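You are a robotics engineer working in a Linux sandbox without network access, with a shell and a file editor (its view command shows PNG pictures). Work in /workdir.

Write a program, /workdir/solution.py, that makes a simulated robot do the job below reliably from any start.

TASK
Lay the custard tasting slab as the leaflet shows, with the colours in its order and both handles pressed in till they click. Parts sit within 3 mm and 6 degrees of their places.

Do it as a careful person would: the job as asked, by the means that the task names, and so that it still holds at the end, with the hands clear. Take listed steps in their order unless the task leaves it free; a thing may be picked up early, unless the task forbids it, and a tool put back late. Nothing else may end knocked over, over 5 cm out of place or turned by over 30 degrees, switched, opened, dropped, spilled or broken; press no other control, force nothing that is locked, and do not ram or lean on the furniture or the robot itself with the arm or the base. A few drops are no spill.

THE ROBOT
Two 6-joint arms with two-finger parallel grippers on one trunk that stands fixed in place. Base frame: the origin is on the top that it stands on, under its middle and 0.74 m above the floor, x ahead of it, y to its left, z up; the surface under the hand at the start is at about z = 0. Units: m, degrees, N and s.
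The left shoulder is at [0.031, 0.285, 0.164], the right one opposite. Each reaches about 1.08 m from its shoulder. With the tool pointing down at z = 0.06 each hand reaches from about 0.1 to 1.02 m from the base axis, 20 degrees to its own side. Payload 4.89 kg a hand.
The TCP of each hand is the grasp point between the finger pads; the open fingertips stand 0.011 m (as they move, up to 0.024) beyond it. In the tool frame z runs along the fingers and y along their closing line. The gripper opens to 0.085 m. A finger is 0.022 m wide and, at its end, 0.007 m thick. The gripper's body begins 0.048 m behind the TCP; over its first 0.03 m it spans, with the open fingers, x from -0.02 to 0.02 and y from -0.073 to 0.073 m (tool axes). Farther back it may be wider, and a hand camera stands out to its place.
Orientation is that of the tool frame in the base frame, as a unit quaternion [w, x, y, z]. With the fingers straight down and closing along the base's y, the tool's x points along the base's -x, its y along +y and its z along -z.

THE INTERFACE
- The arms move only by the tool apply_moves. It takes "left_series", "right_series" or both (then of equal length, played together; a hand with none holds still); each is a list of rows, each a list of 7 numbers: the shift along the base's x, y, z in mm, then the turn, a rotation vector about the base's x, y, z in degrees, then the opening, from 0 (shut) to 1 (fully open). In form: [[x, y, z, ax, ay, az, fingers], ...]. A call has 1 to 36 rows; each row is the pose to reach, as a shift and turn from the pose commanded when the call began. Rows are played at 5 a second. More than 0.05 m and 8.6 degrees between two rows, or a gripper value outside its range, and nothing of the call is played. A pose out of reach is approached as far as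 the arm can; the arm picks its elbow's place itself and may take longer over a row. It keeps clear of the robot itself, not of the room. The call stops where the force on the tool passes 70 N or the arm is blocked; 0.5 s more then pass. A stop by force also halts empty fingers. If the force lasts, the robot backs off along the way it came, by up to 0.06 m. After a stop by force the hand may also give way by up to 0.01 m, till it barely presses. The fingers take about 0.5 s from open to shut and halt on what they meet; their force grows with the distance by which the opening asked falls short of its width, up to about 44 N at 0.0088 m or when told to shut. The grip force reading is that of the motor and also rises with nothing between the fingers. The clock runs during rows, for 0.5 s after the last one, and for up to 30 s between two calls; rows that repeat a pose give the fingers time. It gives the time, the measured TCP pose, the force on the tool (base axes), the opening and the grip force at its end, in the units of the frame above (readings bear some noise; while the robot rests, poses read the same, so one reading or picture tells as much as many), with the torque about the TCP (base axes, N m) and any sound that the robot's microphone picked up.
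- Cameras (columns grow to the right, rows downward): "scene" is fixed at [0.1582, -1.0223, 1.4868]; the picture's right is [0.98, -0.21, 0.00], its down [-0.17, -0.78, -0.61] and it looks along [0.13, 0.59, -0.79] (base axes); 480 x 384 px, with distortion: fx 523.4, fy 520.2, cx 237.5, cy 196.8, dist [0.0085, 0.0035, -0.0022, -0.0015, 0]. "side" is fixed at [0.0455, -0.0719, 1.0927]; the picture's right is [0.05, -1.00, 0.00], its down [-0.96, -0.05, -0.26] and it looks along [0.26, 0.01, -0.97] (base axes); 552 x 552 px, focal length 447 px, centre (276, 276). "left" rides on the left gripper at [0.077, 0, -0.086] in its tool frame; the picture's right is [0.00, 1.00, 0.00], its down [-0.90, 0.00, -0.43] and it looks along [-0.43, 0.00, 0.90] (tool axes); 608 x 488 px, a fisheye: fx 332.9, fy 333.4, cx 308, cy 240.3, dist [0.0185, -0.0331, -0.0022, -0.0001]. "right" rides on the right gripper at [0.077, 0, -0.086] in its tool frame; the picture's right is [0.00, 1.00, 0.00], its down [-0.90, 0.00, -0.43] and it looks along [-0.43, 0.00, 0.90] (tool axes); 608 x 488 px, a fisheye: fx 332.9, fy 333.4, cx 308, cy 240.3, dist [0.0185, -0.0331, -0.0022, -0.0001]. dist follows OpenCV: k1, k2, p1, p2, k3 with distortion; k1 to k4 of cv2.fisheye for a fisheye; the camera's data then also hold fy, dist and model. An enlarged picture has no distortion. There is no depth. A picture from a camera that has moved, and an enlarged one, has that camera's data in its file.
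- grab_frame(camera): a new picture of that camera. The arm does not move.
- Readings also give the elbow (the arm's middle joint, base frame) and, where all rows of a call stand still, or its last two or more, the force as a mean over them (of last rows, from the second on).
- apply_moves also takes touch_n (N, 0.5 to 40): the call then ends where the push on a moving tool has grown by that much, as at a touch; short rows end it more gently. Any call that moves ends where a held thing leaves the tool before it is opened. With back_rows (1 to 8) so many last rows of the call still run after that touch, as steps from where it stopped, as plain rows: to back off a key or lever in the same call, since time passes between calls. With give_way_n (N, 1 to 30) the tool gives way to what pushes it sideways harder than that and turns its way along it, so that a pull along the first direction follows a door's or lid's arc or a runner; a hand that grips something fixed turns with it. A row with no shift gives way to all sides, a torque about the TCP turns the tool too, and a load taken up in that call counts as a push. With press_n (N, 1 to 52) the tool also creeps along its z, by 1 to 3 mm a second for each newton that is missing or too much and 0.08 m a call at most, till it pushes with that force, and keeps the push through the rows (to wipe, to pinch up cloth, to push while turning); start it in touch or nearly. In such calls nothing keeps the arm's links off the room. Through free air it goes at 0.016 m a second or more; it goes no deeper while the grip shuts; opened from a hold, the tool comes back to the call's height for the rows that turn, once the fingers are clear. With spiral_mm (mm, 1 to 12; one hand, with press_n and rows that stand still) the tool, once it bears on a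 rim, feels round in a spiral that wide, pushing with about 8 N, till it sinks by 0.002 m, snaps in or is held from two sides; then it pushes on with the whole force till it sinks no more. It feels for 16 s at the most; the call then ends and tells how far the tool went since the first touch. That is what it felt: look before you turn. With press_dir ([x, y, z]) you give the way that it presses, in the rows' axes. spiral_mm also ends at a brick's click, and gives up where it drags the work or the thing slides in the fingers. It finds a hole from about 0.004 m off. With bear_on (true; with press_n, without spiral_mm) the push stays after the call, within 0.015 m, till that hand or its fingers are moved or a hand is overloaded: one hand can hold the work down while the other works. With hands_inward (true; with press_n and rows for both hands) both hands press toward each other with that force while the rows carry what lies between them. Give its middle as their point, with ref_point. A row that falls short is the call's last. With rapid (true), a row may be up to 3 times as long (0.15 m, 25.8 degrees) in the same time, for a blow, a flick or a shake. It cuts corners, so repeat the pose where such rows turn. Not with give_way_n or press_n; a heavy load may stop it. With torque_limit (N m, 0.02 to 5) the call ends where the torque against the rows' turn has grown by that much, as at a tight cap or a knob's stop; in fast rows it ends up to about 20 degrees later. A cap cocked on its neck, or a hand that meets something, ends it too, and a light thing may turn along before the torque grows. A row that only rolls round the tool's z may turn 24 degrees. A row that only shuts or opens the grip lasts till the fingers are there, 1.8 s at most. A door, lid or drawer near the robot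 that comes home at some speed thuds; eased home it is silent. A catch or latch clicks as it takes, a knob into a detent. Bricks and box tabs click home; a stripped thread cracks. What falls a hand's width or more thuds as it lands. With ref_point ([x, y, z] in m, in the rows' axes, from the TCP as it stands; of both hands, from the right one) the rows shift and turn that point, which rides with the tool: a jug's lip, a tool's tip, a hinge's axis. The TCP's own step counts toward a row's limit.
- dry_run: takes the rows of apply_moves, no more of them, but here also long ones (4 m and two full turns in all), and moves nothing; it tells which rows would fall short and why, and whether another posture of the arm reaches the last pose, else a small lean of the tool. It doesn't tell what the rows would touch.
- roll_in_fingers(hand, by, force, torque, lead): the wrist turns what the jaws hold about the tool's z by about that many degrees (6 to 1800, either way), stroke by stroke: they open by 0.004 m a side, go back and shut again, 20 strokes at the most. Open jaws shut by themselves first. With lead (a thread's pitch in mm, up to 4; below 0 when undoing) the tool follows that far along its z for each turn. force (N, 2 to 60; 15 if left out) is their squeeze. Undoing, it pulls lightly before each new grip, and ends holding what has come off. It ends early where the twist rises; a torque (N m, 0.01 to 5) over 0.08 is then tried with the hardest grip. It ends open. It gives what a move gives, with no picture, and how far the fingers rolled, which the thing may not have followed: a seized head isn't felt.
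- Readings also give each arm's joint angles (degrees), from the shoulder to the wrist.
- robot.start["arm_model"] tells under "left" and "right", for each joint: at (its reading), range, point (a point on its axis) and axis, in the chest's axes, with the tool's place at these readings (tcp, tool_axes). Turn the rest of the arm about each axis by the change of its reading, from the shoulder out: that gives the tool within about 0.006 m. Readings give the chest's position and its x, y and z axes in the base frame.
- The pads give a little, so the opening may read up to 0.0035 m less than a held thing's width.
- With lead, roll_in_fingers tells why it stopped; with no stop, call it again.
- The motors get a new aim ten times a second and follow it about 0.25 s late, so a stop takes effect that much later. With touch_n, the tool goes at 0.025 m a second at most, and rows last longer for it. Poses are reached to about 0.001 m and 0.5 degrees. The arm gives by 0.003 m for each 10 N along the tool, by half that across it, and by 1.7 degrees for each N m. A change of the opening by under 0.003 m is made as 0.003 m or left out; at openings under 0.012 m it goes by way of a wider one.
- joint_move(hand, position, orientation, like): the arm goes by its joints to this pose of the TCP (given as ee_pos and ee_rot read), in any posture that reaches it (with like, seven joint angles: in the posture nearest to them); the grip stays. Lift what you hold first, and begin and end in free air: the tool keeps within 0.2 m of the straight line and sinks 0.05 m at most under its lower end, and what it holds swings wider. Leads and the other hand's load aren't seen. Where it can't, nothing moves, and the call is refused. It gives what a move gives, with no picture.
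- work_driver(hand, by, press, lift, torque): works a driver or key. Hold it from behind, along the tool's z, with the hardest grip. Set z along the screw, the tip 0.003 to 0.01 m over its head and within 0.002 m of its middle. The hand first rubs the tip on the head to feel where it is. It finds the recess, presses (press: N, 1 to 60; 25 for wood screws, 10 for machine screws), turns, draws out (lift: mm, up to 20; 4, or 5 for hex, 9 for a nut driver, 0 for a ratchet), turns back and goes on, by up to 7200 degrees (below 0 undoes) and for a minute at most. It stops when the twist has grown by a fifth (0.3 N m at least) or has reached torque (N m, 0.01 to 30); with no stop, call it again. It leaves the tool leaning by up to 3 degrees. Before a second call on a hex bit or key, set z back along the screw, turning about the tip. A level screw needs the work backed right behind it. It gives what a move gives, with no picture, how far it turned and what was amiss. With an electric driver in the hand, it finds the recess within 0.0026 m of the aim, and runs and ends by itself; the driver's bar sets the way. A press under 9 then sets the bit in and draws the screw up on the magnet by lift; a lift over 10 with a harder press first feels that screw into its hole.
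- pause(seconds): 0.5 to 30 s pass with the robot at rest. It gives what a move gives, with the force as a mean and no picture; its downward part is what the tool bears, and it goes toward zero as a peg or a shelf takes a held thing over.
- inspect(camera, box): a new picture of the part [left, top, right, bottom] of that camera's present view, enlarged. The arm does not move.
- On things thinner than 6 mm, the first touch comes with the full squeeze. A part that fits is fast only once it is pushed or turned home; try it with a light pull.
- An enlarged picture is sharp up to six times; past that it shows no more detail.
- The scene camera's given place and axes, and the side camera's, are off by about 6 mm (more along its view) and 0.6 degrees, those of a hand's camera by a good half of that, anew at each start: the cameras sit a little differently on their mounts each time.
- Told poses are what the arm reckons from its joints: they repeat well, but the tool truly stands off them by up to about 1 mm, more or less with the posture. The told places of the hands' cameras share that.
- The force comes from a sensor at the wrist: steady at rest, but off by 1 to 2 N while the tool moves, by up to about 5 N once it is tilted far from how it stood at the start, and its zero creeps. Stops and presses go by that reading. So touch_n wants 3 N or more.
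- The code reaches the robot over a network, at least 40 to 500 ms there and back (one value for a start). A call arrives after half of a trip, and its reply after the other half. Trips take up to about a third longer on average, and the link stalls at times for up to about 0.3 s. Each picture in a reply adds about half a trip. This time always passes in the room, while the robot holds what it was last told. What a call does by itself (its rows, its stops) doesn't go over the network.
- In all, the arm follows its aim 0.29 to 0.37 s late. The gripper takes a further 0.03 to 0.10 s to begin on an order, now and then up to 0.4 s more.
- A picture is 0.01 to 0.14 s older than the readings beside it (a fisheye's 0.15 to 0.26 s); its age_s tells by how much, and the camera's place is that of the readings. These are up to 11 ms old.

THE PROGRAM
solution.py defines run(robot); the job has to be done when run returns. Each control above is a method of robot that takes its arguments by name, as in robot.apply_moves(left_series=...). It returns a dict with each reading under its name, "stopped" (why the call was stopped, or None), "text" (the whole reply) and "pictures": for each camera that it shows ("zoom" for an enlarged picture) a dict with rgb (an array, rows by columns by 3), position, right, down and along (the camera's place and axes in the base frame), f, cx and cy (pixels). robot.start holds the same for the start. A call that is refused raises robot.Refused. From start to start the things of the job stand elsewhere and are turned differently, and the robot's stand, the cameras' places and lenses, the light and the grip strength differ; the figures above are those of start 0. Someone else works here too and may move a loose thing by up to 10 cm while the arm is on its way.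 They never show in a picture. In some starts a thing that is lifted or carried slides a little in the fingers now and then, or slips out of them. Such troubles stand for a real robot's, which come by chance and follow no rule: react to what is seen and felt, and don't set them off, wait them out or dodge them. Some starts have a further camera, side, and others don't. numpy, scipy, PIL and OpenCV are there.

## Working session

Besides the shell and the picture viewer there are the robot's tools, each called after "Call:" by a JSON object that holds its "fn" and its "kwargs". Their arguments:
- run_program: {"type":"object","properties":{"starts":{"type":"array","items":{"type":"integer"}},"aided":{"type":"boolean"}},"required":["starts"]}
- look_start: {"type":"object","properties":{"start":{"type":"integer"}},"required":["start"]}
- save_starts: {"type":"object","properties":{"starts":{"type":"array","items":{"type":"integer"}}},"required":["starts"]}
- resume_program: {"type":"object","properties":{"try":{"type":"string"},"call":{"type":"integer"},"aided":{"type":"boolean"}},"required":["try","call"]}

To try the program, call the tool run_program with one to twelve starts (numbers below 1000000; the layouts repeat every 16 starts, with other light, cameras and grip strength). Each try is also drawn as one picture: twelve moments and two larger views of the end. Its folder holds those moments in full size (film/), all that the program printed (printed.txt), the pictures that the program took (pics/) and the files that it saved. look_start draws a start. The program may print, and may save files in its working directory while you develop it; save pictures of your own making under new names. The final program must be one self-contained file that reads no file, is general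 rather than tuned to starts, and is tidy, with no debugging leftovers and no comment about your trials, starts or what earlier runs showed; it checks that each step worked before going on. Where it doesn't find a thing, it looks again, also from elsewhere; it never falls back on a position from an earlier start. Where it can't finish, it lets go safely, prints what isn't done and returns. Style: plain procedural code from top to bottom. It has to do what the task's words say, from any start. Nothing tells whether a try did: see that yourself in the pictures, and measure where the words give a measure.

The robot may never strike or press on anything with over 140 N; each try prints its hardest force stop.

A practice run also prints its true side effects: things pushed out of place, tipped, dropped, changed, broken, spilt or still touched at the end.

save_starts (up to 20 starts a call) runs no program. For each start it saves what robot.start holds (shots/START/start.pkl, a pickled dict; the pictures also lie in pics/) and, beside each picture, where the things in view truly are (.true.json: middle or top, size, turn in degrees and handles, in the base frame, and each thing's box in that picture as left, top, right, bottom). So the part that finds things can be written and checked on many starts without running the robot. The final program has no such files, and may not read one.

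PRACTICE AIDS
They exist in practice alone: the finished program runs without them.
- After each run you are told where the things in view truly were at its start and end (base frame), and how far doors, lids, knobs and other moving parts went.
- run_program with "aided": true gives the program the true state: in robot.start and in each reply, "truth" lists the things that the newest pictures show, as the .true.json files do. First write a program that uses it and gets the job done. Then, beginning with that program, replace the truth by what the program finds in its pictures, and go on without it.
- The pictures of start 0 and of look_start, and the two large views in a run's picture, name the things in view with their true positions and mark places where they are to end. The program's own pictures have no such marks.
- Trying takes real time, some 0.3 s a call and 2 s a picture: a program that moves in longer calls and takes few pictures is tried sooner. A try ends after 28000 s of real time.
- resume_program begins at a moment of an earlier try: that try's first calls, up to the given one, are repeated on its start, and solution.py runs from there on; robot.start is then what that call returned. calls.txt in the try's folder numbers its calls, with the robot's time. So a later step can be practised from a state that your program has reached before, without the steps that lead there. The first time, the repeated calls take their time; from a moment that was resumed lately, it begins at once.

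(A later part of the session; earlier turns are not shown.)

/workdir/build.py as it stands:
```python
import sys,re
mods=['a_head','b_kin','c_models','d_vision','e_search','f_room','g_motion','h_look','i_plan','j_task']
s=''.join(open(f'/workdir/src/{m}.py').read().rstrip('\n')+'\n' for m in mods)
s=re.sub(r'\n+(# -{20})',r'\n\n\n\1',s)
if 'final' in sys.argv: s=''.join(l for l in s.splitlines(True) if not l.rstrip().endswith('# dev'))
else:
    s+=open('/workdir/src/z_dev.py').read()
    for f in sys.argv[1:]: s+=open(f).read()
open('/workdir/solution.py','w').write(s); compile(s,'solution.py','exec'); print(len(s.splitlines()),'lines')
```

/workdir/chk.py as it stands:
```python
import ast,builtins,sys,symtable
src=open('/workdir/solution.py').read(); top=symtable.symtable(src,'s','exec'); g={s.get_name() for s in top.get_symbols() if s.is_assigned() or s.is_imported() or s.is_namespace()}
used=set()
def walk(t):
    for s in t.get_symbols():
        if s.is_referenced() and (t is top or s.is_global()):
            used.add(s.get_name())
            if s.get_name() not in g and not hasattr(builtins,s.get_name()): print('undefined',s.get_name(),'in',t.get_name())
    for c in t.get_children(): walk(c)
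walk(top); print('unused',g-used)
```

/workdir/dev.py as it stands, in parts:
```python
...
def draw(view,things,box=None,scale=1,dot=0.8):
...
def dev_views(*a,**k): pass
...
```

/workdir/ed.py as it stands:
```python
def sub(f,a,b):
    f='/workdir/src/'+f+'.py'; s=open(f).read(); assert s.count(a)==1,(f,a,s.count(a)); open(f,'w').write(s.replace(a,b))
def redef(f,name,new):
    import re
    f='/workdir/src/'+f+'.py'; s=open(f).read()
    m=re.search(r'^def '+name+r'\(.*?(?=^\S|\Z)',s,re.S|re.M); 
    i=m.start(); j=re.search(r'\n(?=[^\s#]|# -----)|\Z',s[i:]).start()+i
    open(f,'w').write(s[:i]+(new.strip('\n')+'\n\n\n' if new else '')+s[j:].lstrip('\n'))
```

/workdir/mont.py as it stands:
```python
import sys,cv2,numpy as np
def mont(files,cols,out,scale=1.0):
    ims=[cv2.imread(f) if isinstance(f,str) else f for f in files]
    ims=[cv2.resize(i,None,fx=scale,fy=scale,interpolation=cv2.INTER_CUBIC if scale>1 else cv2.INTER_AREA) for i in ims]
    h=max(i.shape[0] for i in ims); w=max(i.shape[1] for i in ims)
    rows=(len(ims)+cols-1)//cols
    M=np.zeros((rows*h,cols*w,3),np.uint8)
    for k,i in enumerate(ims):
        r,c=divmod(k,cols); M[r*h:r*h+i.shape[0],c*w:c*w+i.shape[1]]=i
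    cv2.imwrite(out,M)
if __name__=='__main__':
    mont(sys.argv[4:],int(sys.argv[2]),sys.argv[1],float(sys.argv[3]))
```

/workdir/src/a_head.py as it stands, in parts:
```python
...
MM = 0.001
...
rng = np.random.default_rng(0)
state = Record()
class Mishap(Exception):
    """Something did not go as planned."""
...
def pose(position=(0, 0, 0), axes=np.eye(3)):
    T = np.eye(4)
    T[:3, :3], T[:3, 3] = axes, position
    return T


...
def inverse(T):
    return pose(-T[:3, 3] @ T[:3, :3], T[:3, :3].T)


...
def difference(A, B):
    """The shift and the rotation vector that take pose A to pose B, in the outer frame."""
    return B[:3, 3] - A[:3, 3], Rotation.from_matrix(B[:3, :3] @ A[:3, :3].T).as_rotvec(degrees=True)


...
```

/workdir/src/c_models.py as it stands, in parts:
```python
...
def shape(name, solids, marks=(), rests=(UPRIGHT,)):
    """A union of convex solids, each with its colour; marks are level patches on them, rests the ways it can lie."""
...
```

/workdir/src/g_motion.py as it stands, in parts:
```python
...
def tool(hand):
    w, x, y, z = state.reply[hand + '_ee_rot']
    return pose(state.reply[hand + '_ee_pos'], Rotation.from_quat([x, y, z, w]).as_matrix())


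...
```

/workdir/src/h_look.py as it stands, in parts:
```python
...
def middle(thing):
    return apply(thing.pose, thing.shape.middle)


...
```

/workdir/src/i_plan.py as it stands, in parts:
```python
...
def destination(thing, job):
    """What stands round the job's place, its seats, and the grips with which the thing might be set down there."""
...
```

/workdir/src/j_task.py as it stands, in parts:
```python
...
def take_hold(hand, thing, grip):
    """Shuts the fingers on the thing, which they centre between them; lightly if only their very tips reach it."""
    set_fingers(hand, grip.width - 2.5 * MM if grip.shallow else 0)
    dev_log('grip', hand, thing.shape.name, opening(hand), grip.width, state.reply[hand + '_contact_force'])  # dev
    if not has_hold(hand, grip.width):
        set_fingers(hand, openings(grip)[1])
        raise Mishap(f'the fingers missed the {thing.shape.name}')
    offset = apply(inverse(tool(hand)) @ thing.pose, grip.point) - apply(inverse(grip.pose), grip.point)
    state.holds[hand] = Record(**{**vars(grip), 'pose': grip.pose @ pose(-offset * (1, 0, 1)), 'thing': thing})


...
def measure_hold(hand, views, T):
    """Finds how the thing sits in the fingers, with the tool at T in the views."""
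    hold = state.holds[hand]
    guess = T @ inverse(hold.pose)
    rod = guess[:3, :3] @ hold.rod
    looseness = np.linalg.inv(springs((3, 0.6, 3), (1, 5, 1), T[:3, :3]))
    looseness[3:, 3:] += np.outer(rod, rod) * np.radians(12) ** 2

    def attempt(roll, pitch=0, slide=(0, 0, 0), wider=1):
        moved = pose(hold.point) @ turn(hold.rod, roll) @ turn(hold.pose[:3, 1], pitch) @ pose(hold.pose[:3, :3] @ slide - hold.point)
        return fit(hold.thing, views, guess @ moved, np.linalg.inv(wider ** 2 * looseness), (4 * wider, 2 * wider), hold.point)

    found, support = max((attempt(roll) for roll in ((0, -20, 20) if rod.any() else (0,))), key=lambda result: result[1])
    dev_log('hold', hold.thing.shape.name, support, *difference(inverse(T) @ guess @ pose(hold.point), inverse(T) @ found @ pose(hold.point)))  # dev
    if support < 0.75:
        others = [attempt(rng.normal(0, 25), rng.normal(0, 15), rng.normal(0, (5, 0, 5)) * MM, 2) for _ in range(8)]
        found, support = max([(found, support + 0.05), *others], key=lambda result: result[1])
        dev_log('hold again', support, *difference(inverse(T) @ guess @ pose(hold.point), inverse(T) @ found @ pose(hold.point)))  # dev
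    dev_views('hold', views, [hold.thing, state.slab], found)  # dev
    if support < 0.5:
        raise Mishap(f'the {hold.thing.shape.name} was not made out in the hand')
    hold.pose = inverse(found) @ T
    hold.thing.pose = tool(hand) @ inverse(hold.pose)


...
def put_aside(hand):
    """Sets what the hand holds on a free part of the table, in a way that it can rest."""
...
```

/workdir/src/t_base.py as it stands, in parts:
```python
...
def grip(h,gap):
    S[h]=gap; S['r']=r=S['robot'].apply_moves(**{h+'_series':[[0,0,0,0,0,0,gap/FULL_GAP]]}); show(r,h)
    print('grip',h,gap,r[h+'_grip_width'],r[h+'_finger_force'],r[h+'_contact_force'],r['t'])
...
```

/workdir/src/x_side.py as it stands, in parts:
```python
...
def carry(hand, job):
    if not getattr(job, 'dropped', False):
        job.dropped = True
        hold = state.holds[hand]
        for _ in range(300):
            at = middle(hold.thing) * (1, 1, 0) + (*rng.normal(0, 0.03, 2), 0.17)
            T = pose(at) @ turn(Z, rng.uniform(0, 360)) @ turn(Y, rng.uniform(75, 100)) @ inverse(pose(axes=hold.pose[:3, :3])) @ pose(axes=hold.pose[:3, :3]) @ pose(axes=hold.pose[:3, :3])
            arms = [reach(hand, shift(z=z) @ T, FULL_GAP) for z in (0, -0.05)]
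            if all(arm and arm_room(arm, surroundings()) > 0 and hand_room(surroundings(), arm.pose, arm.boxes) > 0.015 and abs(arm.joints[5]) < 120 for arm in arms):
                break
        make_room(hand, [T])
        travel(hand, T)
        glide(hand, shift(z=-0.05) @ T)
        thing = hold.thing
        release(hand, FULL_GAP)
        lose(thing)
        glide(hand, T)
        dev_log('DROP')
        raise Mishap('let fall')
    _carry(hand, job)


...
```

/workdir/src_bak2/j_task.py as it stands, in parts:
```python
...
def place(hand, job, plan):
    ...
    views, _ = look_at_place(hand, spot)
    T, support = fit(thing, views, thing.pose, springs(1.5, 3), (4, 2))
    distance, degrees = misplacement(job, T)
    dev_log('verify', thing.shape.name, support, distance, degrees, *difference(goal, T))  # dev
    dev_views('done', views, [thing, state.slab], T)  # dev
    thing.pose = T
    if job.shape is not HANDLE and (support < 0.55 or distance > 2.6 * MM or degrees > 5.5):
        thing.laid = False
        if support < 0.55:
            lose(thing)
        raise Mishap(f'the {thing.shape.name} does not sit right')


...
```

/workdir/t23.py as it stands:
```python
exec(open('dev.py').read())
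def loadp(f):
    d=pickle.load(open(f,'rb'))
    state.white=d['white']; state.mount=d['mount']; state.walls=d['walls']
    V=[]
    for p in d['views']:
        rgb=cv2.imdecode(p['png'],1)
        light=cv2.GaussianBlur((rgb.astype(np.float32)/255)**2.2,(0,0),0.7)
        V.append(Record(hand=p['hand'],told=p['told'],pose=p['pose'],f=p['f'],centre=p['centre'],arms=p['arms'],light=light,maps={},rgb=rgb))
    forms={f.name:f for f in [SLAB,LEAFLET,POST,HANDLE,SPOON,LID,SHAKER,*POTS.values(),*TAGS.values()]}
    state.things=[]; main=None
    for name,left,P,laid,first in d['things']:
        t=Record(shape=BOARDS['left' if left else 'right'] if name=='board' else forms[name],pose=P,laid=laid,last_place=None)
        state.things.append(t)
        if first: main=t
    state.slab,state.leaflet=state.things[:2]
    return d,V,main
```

```bash
cd /workdir && cat > p21.py <<'EOF'
from ed import *
sub('j_task','''    if support < 0.75:
        others = [attempt(rng.normal(0, 25), rng.normal(0, 15), rng.normal(0, (5, 0, 5)) * MM, 2) for _ in range(8)]
        found, support = max([(found, support + 0.05), *others], key=lambda result: result[1])
        dev_log('hold again', support, *difference(inverse(T) @ guess @ pose(hold.point), inverse(T) @ found @ pose(hold.point)))  # dev
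    dev_views('hold', views, [hold.thing, state.slab], found)  # dev
    if support < 0.5:
        raise Mishap(f'the {hold.thing.shape.name} was not made out in the hand')
''','''    for enough, pitches, wider in ((0.75, rng.normal(0, 15, 8), 2), (0.6, range(0, 360, 10), 3)):
        if support < enough:
            others = [attempt(rng.normal(0, 25), pitch, rng.normal(0, (5, 0, 5)) * MM, wider) for pitch in pitches]
            found, support = max([(found, support), *(other for other in others if other[1] > support + 0.05)], key=lambda result: result[1])
            dev_log('hold again', support, *difference(inverse(T) @ guess @ pose(hold.point), inverse(T) @ found @ pose(hold.point)))  # dev
    dev_views('hold', views, [hold.thing, state.slab], found)  # dev
    if support < 0.5:
        hold.doubts += 1
        raise Mishap(f'the {hold.thing.shape.name} was not made out in the hand')
''')
sub('j_task',"'pose': grip.pose @ pose(-offset * (1, 0, 1)), 'thing': thing})","'pose': grip.pose @ pose(-offset * (1, 0, 1)), 'thing': thing, 'doubts': 0})")
sub('j_task','''    hold = state.holds[hand]
    there = destination(hold.thing, job)
''','''    hold = state.holds[hand]
    if hold.doubts > 1:
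        return put_aside(hand)
    there = destination(hold.thing, job)
''')
EOF
python p21.py; cat dev.py; cat > t55.py <<'EOF'
exec(open('t23.py').read())
import time
def dev_log(*a): print('  ',*[np.round(x,3) if isinstance(x,(float,np.ndarray)) else x for x in a])
ims=[]
for f in sys.argv[1:]:
    d,V,t=loadp(f)
    hand=next(iter(d['holds'])); hold=Record(**d['holds'][hand]); hold.thing=t; hold.doubts=0
    state.holds={hand:hold}; tool=lambda h:d['tools'][h]
    t0=time.time()
    try: measure_hold(hand,V,tool(hand))
    except Mishap as m: print(m)
    print(f,time.time()-t0)
    for v in V: ims.append(draw(v,[t],(middle(t),.06,320),dot=.6))
mont(ims,4,'v/m.png')
EOF
OMP_NUM_THREADS=1 OPENBLAS_NUM_THREADS=1 python t55.py runs/020_start2/02[1-4]_hold*.pkl
cat runs/019*/log.txt runs/016*/log.txt | grep ' hold ' | grep -v again | awk '{k=$4; if ($5=="pot"||$5=="tag") {k=$5; s=$6} else s=$5; print k, s}' | sort -k1,1 -k2,2n | awk '{c[$1]++; if (c[$1]<=8) o[$1]=o[$1]" "$2} END {for (k in o) print k, c[k], o[k]}'
```

```text
import pickle,json,glob,sys,time,re
for _f in ('a_head','b_kin','c_models','d_vision','e_search','f_room','g_motion','h_look','i_plan','j_task'):
    try: _s=open(f'/workdir/src/{_f}.py').read()
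    except FileNotFoundError: continue
    exec(compile(_s,_f,'exec'))
from mont import mont
np.set_printoptions(suppress=True,linewidth=160)
state.__dict__.update(mount={h:np.eye(4) for h in HANDS},failed_grips=[],things=[],white={},holds={},walls=np.array([.66,.69]))
STARTS=[33,18,19,20,21,22,23,25,26,27,30,31]
def truth(s):
    out=[]
    for f in sorted(glob.glob(f'/workdir/shots/{s%16}/pics/*.true.json')):
        for t in json.load(open(f))['things']:
            if not any(t['name']==o['name'] and t['centre']==o['centre'] for o in out): out.append(t)
    return out
def loadviews(s):
    V=[]
    for p in pickle.load(open(f'/workdir/runs/011_start{s}/data.pkl','rb'))['views']:
        p['rgb']=cv2.imdecode(p['rgb'],1); v=make_view(p['hand'],p,{h:stance(h,solve(h,p['tools'][h]),p['gaps'][h]) for h in HANDS}); v.tag=p['tag']; v.rgb=p['rgb']; V.append(v)
    return V
def draw(view,things,box=None,scale=1,dot=0.8):
    im=view.rgb[:,:,::-1]; o=np.zeros(2)
    if box is not None:
        c=project(view,np.array(box[0])); r=box[1]*view.f/((np.array(box[0])-view.pose[:3,3])@view.pose[:3,2]); scale=box[2]/2/r; o=c-r
    n=box[2] if box is not None else int(608*scale)
    im=cv2.warpAffine(im,np.array([[scale,0,-o[0]*scale],[0,scale,-o[1]*scale]]),(n,n),flags=cv2.INTER_CUBIC)
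    for t in things:
        if t.pose is None: continue
        P=outline(view,t,t.pose)[0]
        for u in (project(view,P)-o)*scale:
            if 0<=u[0]<n-1 and 0<=u[1]<n-1: cv2.circle(im,(int(u[0]*16),int(u[1]*16)),int(16*dot),(255,0,255) if 'pink' not in t.shape.name else (255,255,0),-1,cv2.LINE_AA,4)
    return im
def ortho(v,T,w,h,res):
    a,b=np.meshgrid((np.arange(w)-(w-1)/2)*res,(np.arange(h)-(h-1)/2)*res)
    m=project(v,apply(T,np.dstack([a,-b,0*a]))).astype(np.float32)
    return cv2.remap(v.rgb,m,None,cv2.INTER_CUBIC)[:,:,::-1].copy()

def ray(v,u): return unit(v.pose[:3,:3]@np.r_[(np.array(u)-v.centre)/v.f,1])
def tri(*vu):
    A=np.zeros((3,3)); b=np.zeros(3)
    for v,u in vu:
        d=ray(v,u); M=np.eye(3)-np.outer(d,d); A+=M; b+=M@v.pose[:3,3]
    return np.linalg.solve(A,b)
def hit(v,u,z):
    e,d=v.pose[:3,3],ray(v,u); return e+d*(z-e[2])/d[2]
def dev_log(*a): print('   log',*[np.round(x,3) if isinstance(x,(float,np.ndarray,np.floating)) else x for x in a])
def dev_views(*a,**k): pass
_found=[]
def dev_found(*a): _found.append(a)
   hold brown pot 0.412 [ 0.001 -0.     0.003] [0.141 1.761 0.249]
   hold again 0.412 [ 0.001 -0.     0.003] [0.141 1.761 0.249]
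   hold again 0.582 [-0.009  0.001  0.013] [  0.632 105.711  -0.353]
runs/020_start2/021_hold_brown_pot.pkl 2.7231321334838867
   hold brown pot 0.411 [ 0.002 -0.     0.003] [0.121 2.132 0.214]
   hold again 0.411 [ 0.002 -0.     0.003] [0.121 2.132 0.214]
   hold again 0.557 [-0.008  0.001  0.013] [ -0.758 105.313   0.187]
runs/020_start2/022_hold_brown_pot.pkl 2.8905086517333984
   hold brown pot 0.423 [ 0.001 -0.     0.003] [0.158 1.851 0.33 ]
   hold again 0.423 [ 0.001 -0.     0.003] [0.158 1.851 0.33 ]
   hold again 0.576 [-0.008  0.001  0.013] [ -0.48  105.509  -0.293]
runs/020_start2/023_hold_brown_pot.pkl 2.6961863040924072
   hold brown pot 0.447 [ 0.002 -0.     0.003] [0.248 2.501 0.452]
   hold again 0.447 [ 0.002 -0.     0.003] [0.248 2.501 0.452]
   hold again 0.573 [-0.007  0.002  0.013] [ -2.641 104.499  -0.292]
runs/020_start2/024_hold_brown_pot.pkl 2.754591941833496
tag 113  0.821 0.854 0.863 0.873 0.876 0.889 0.895 0.901
lid 97  0.870 0.883 0.883 0.884 0.886 0.895 0.903 0.905
pot 95  0.762 0.793 0.794 0.820 0.836 0.845 0.848 0.850
spoon 242  0.737 0.761 0.783 0.785 0.789 0.789 0.790 0.792
shaker 25  0.807 0.827 0.836 0.836 0.848 0.850 0.851 0.868
handle 96  0.636 0.885 0.887 0.900 0.902 0.909 0.917 0.920
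```

View /workdir/v/m.png

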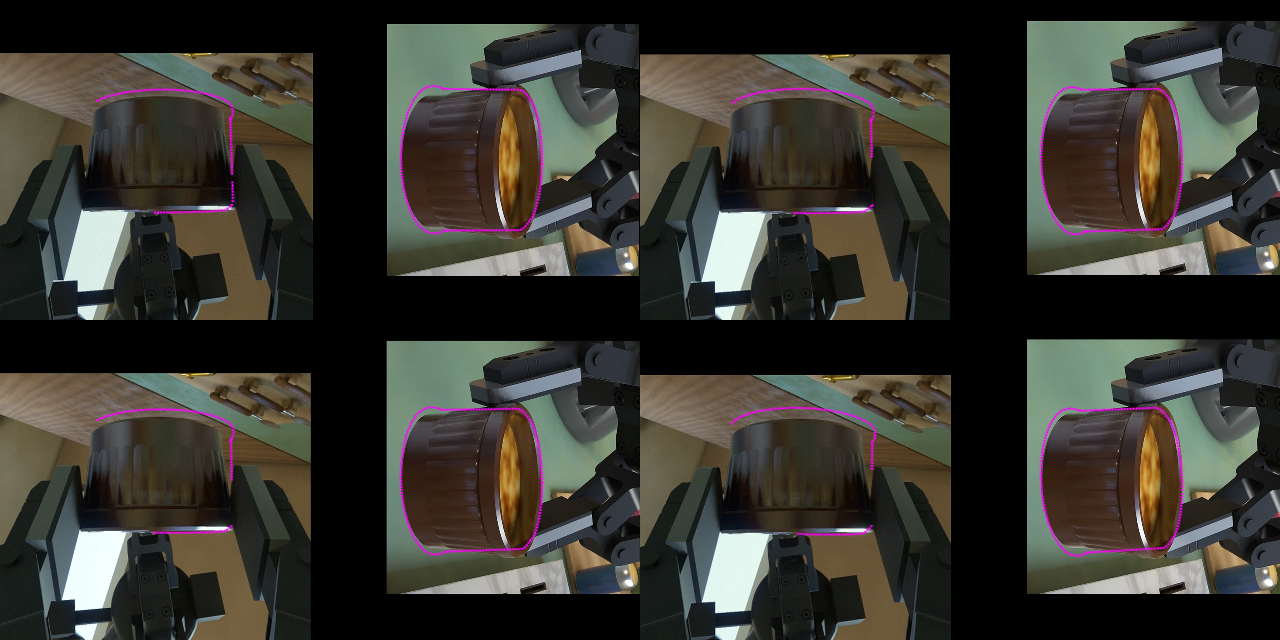

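```bash
cd /workdir && cat > p22.py <<'EOF'
from ed import *
sub('j_task','''    for enough, pitches, wider in ((0.75, rng.normal(0, 15, 8), 2), (0.6, range(0, 360, 10), 3)):
        if support < enough:
            others = [attempt(rng.normal(0, 25), pitch, rng.normal(0, (5, 0, 5)) * MM, wider) for pitch in pitches]
            found, support = max([(found, support), *(other for other in others if other[1] > support + 0.05)], key=lambda result: result[1])
''','''    for doubtful, pitches, slide, wider, convincing in ((0.75, rng.normal(0, 15, 8), 5, 2, 0.5), (0.65, range(0, 360, 3), 10, 3, 0.7)):
        if support < doubtful:
            others = [attempt(rng.normal(0, 25), pitch, rng.normal(0, (slide, 0, slide)) * MM, wider) for pitch in pitches]
            others = [other for other in others if other[1] > max(support + 0.05, convincing)]
            found, support = max(others, key=lambda result: result[1], default=(found, support))
''')
EOF
python p22.py; OMP_NUM_THREADS=1 OPENBLAS_NUM_THREADS=1 python t55.py runs/020_start2/02[1-6]_hold*.pkl
```

```text
   hold brown pot 0.412 [ 0.001 -0.     0.003] [0.141 1.761 0.249]
   hold again 0.412 [ 0.001 -0.     0.003] [0.141 1.761 0.249]
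   hold again 0.412 [ 0.001 -0.     0.003] [0.141 1.761 0.249]
the brown pot was not made out in the hand
runs/020_start2/021_hold_brown_pot.pkl 7.325434446334839
   hold brown pot 0.418 [ 0.002 -0.     0.003] [0.141 2.286 0.234]
   hold again 0.418 [ 0.002 -0.     0.003] [0.141 2.286 0.234]
   hold again 0.818 [0.001 0.001 0.024] [ -0.266 -73.399  -0.064]
runs/020_start2/022_hold_brown_pot.pkl 7.713050603866577
   hold brown pot 0.417 [ 0.001 -0.     0.003] [0.23  2.095 0.394]
   hold again 0.417 [ 0.001 -0.     0.003] [0.23  2.095 0.394]
   hold again 0.821 [0.002 0.001 0.023] [ -0.226 -73.493   0.142]
runs/020_start2/023_hold_brown_pot.pkl 7.8713698387146
   hold brown pot 0.429 [ 0.002 -0.     0.003] [0.205 3.055 0.474]
   hold again 0.429 [ 0.002 -0.     0.003] [0.205 3.055 0.474]
   hold again 0.802 [0.001 0.001 0.024] [ -0.534 -73.684  -0.051]
runs/020_start2/024_hold_brown_pot.pkl 7.80962872505188
   hold brown pot 0.405 [ 0.001 -0.     0.003] [0.4   3.107 0.574]
   hold again 0.405 [ 0.001 -0.     0.003] [0.4   3.107 0.574]
   hold again 0.768 [0.001 0.001 0.024] [ -0.553 -73.595   0.027]
runs/020_start2/025_hold_brown_pot.pkl 6.501163721084595
   hold brown pot 0.444 [ 0.002 -0.     0.004] [0.213 1.122 0.378]
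   hold again 0.444 [ 0.002 -0.     0.004] [0.213 1.122 0.378]
   hold again 0.796 [0.    0.001 0.024] [ -0.337 -73.667  -0.045]
runs/020_start2/026_hold_brown_pot.pkl 7.657721519470215
```

View /workdir/v/m.png

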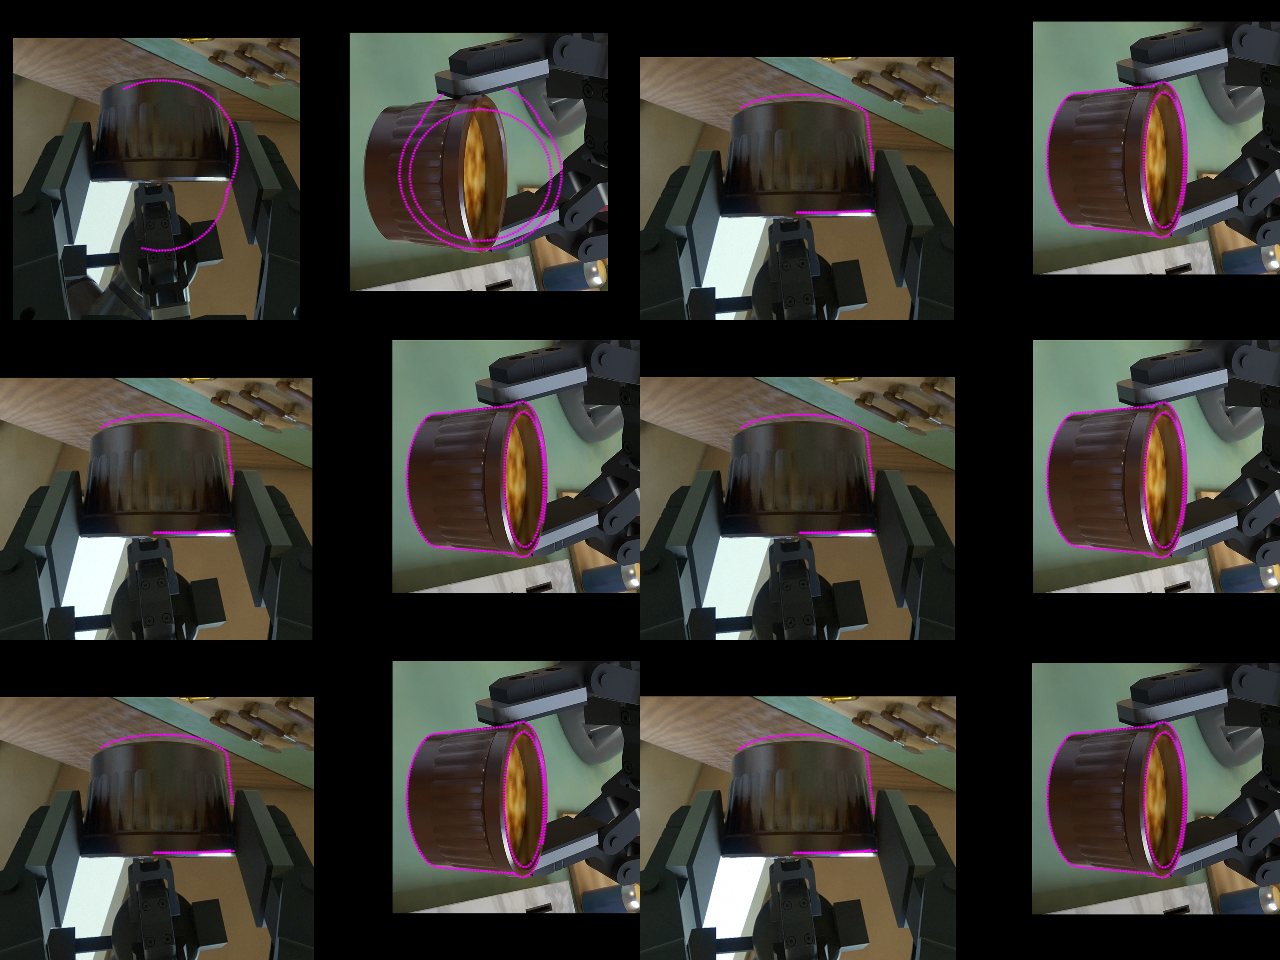

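```bash
cd /workdir && python - <<'EOF'
from ed import *
sub('j_task',"""    if support < 0.5:
        hold.doubts""","""    if support < 0.55:
        hold.doubts""")
EOF
python chk.py; python build.py
```

```text
unused {'run'}
1927 lines
```

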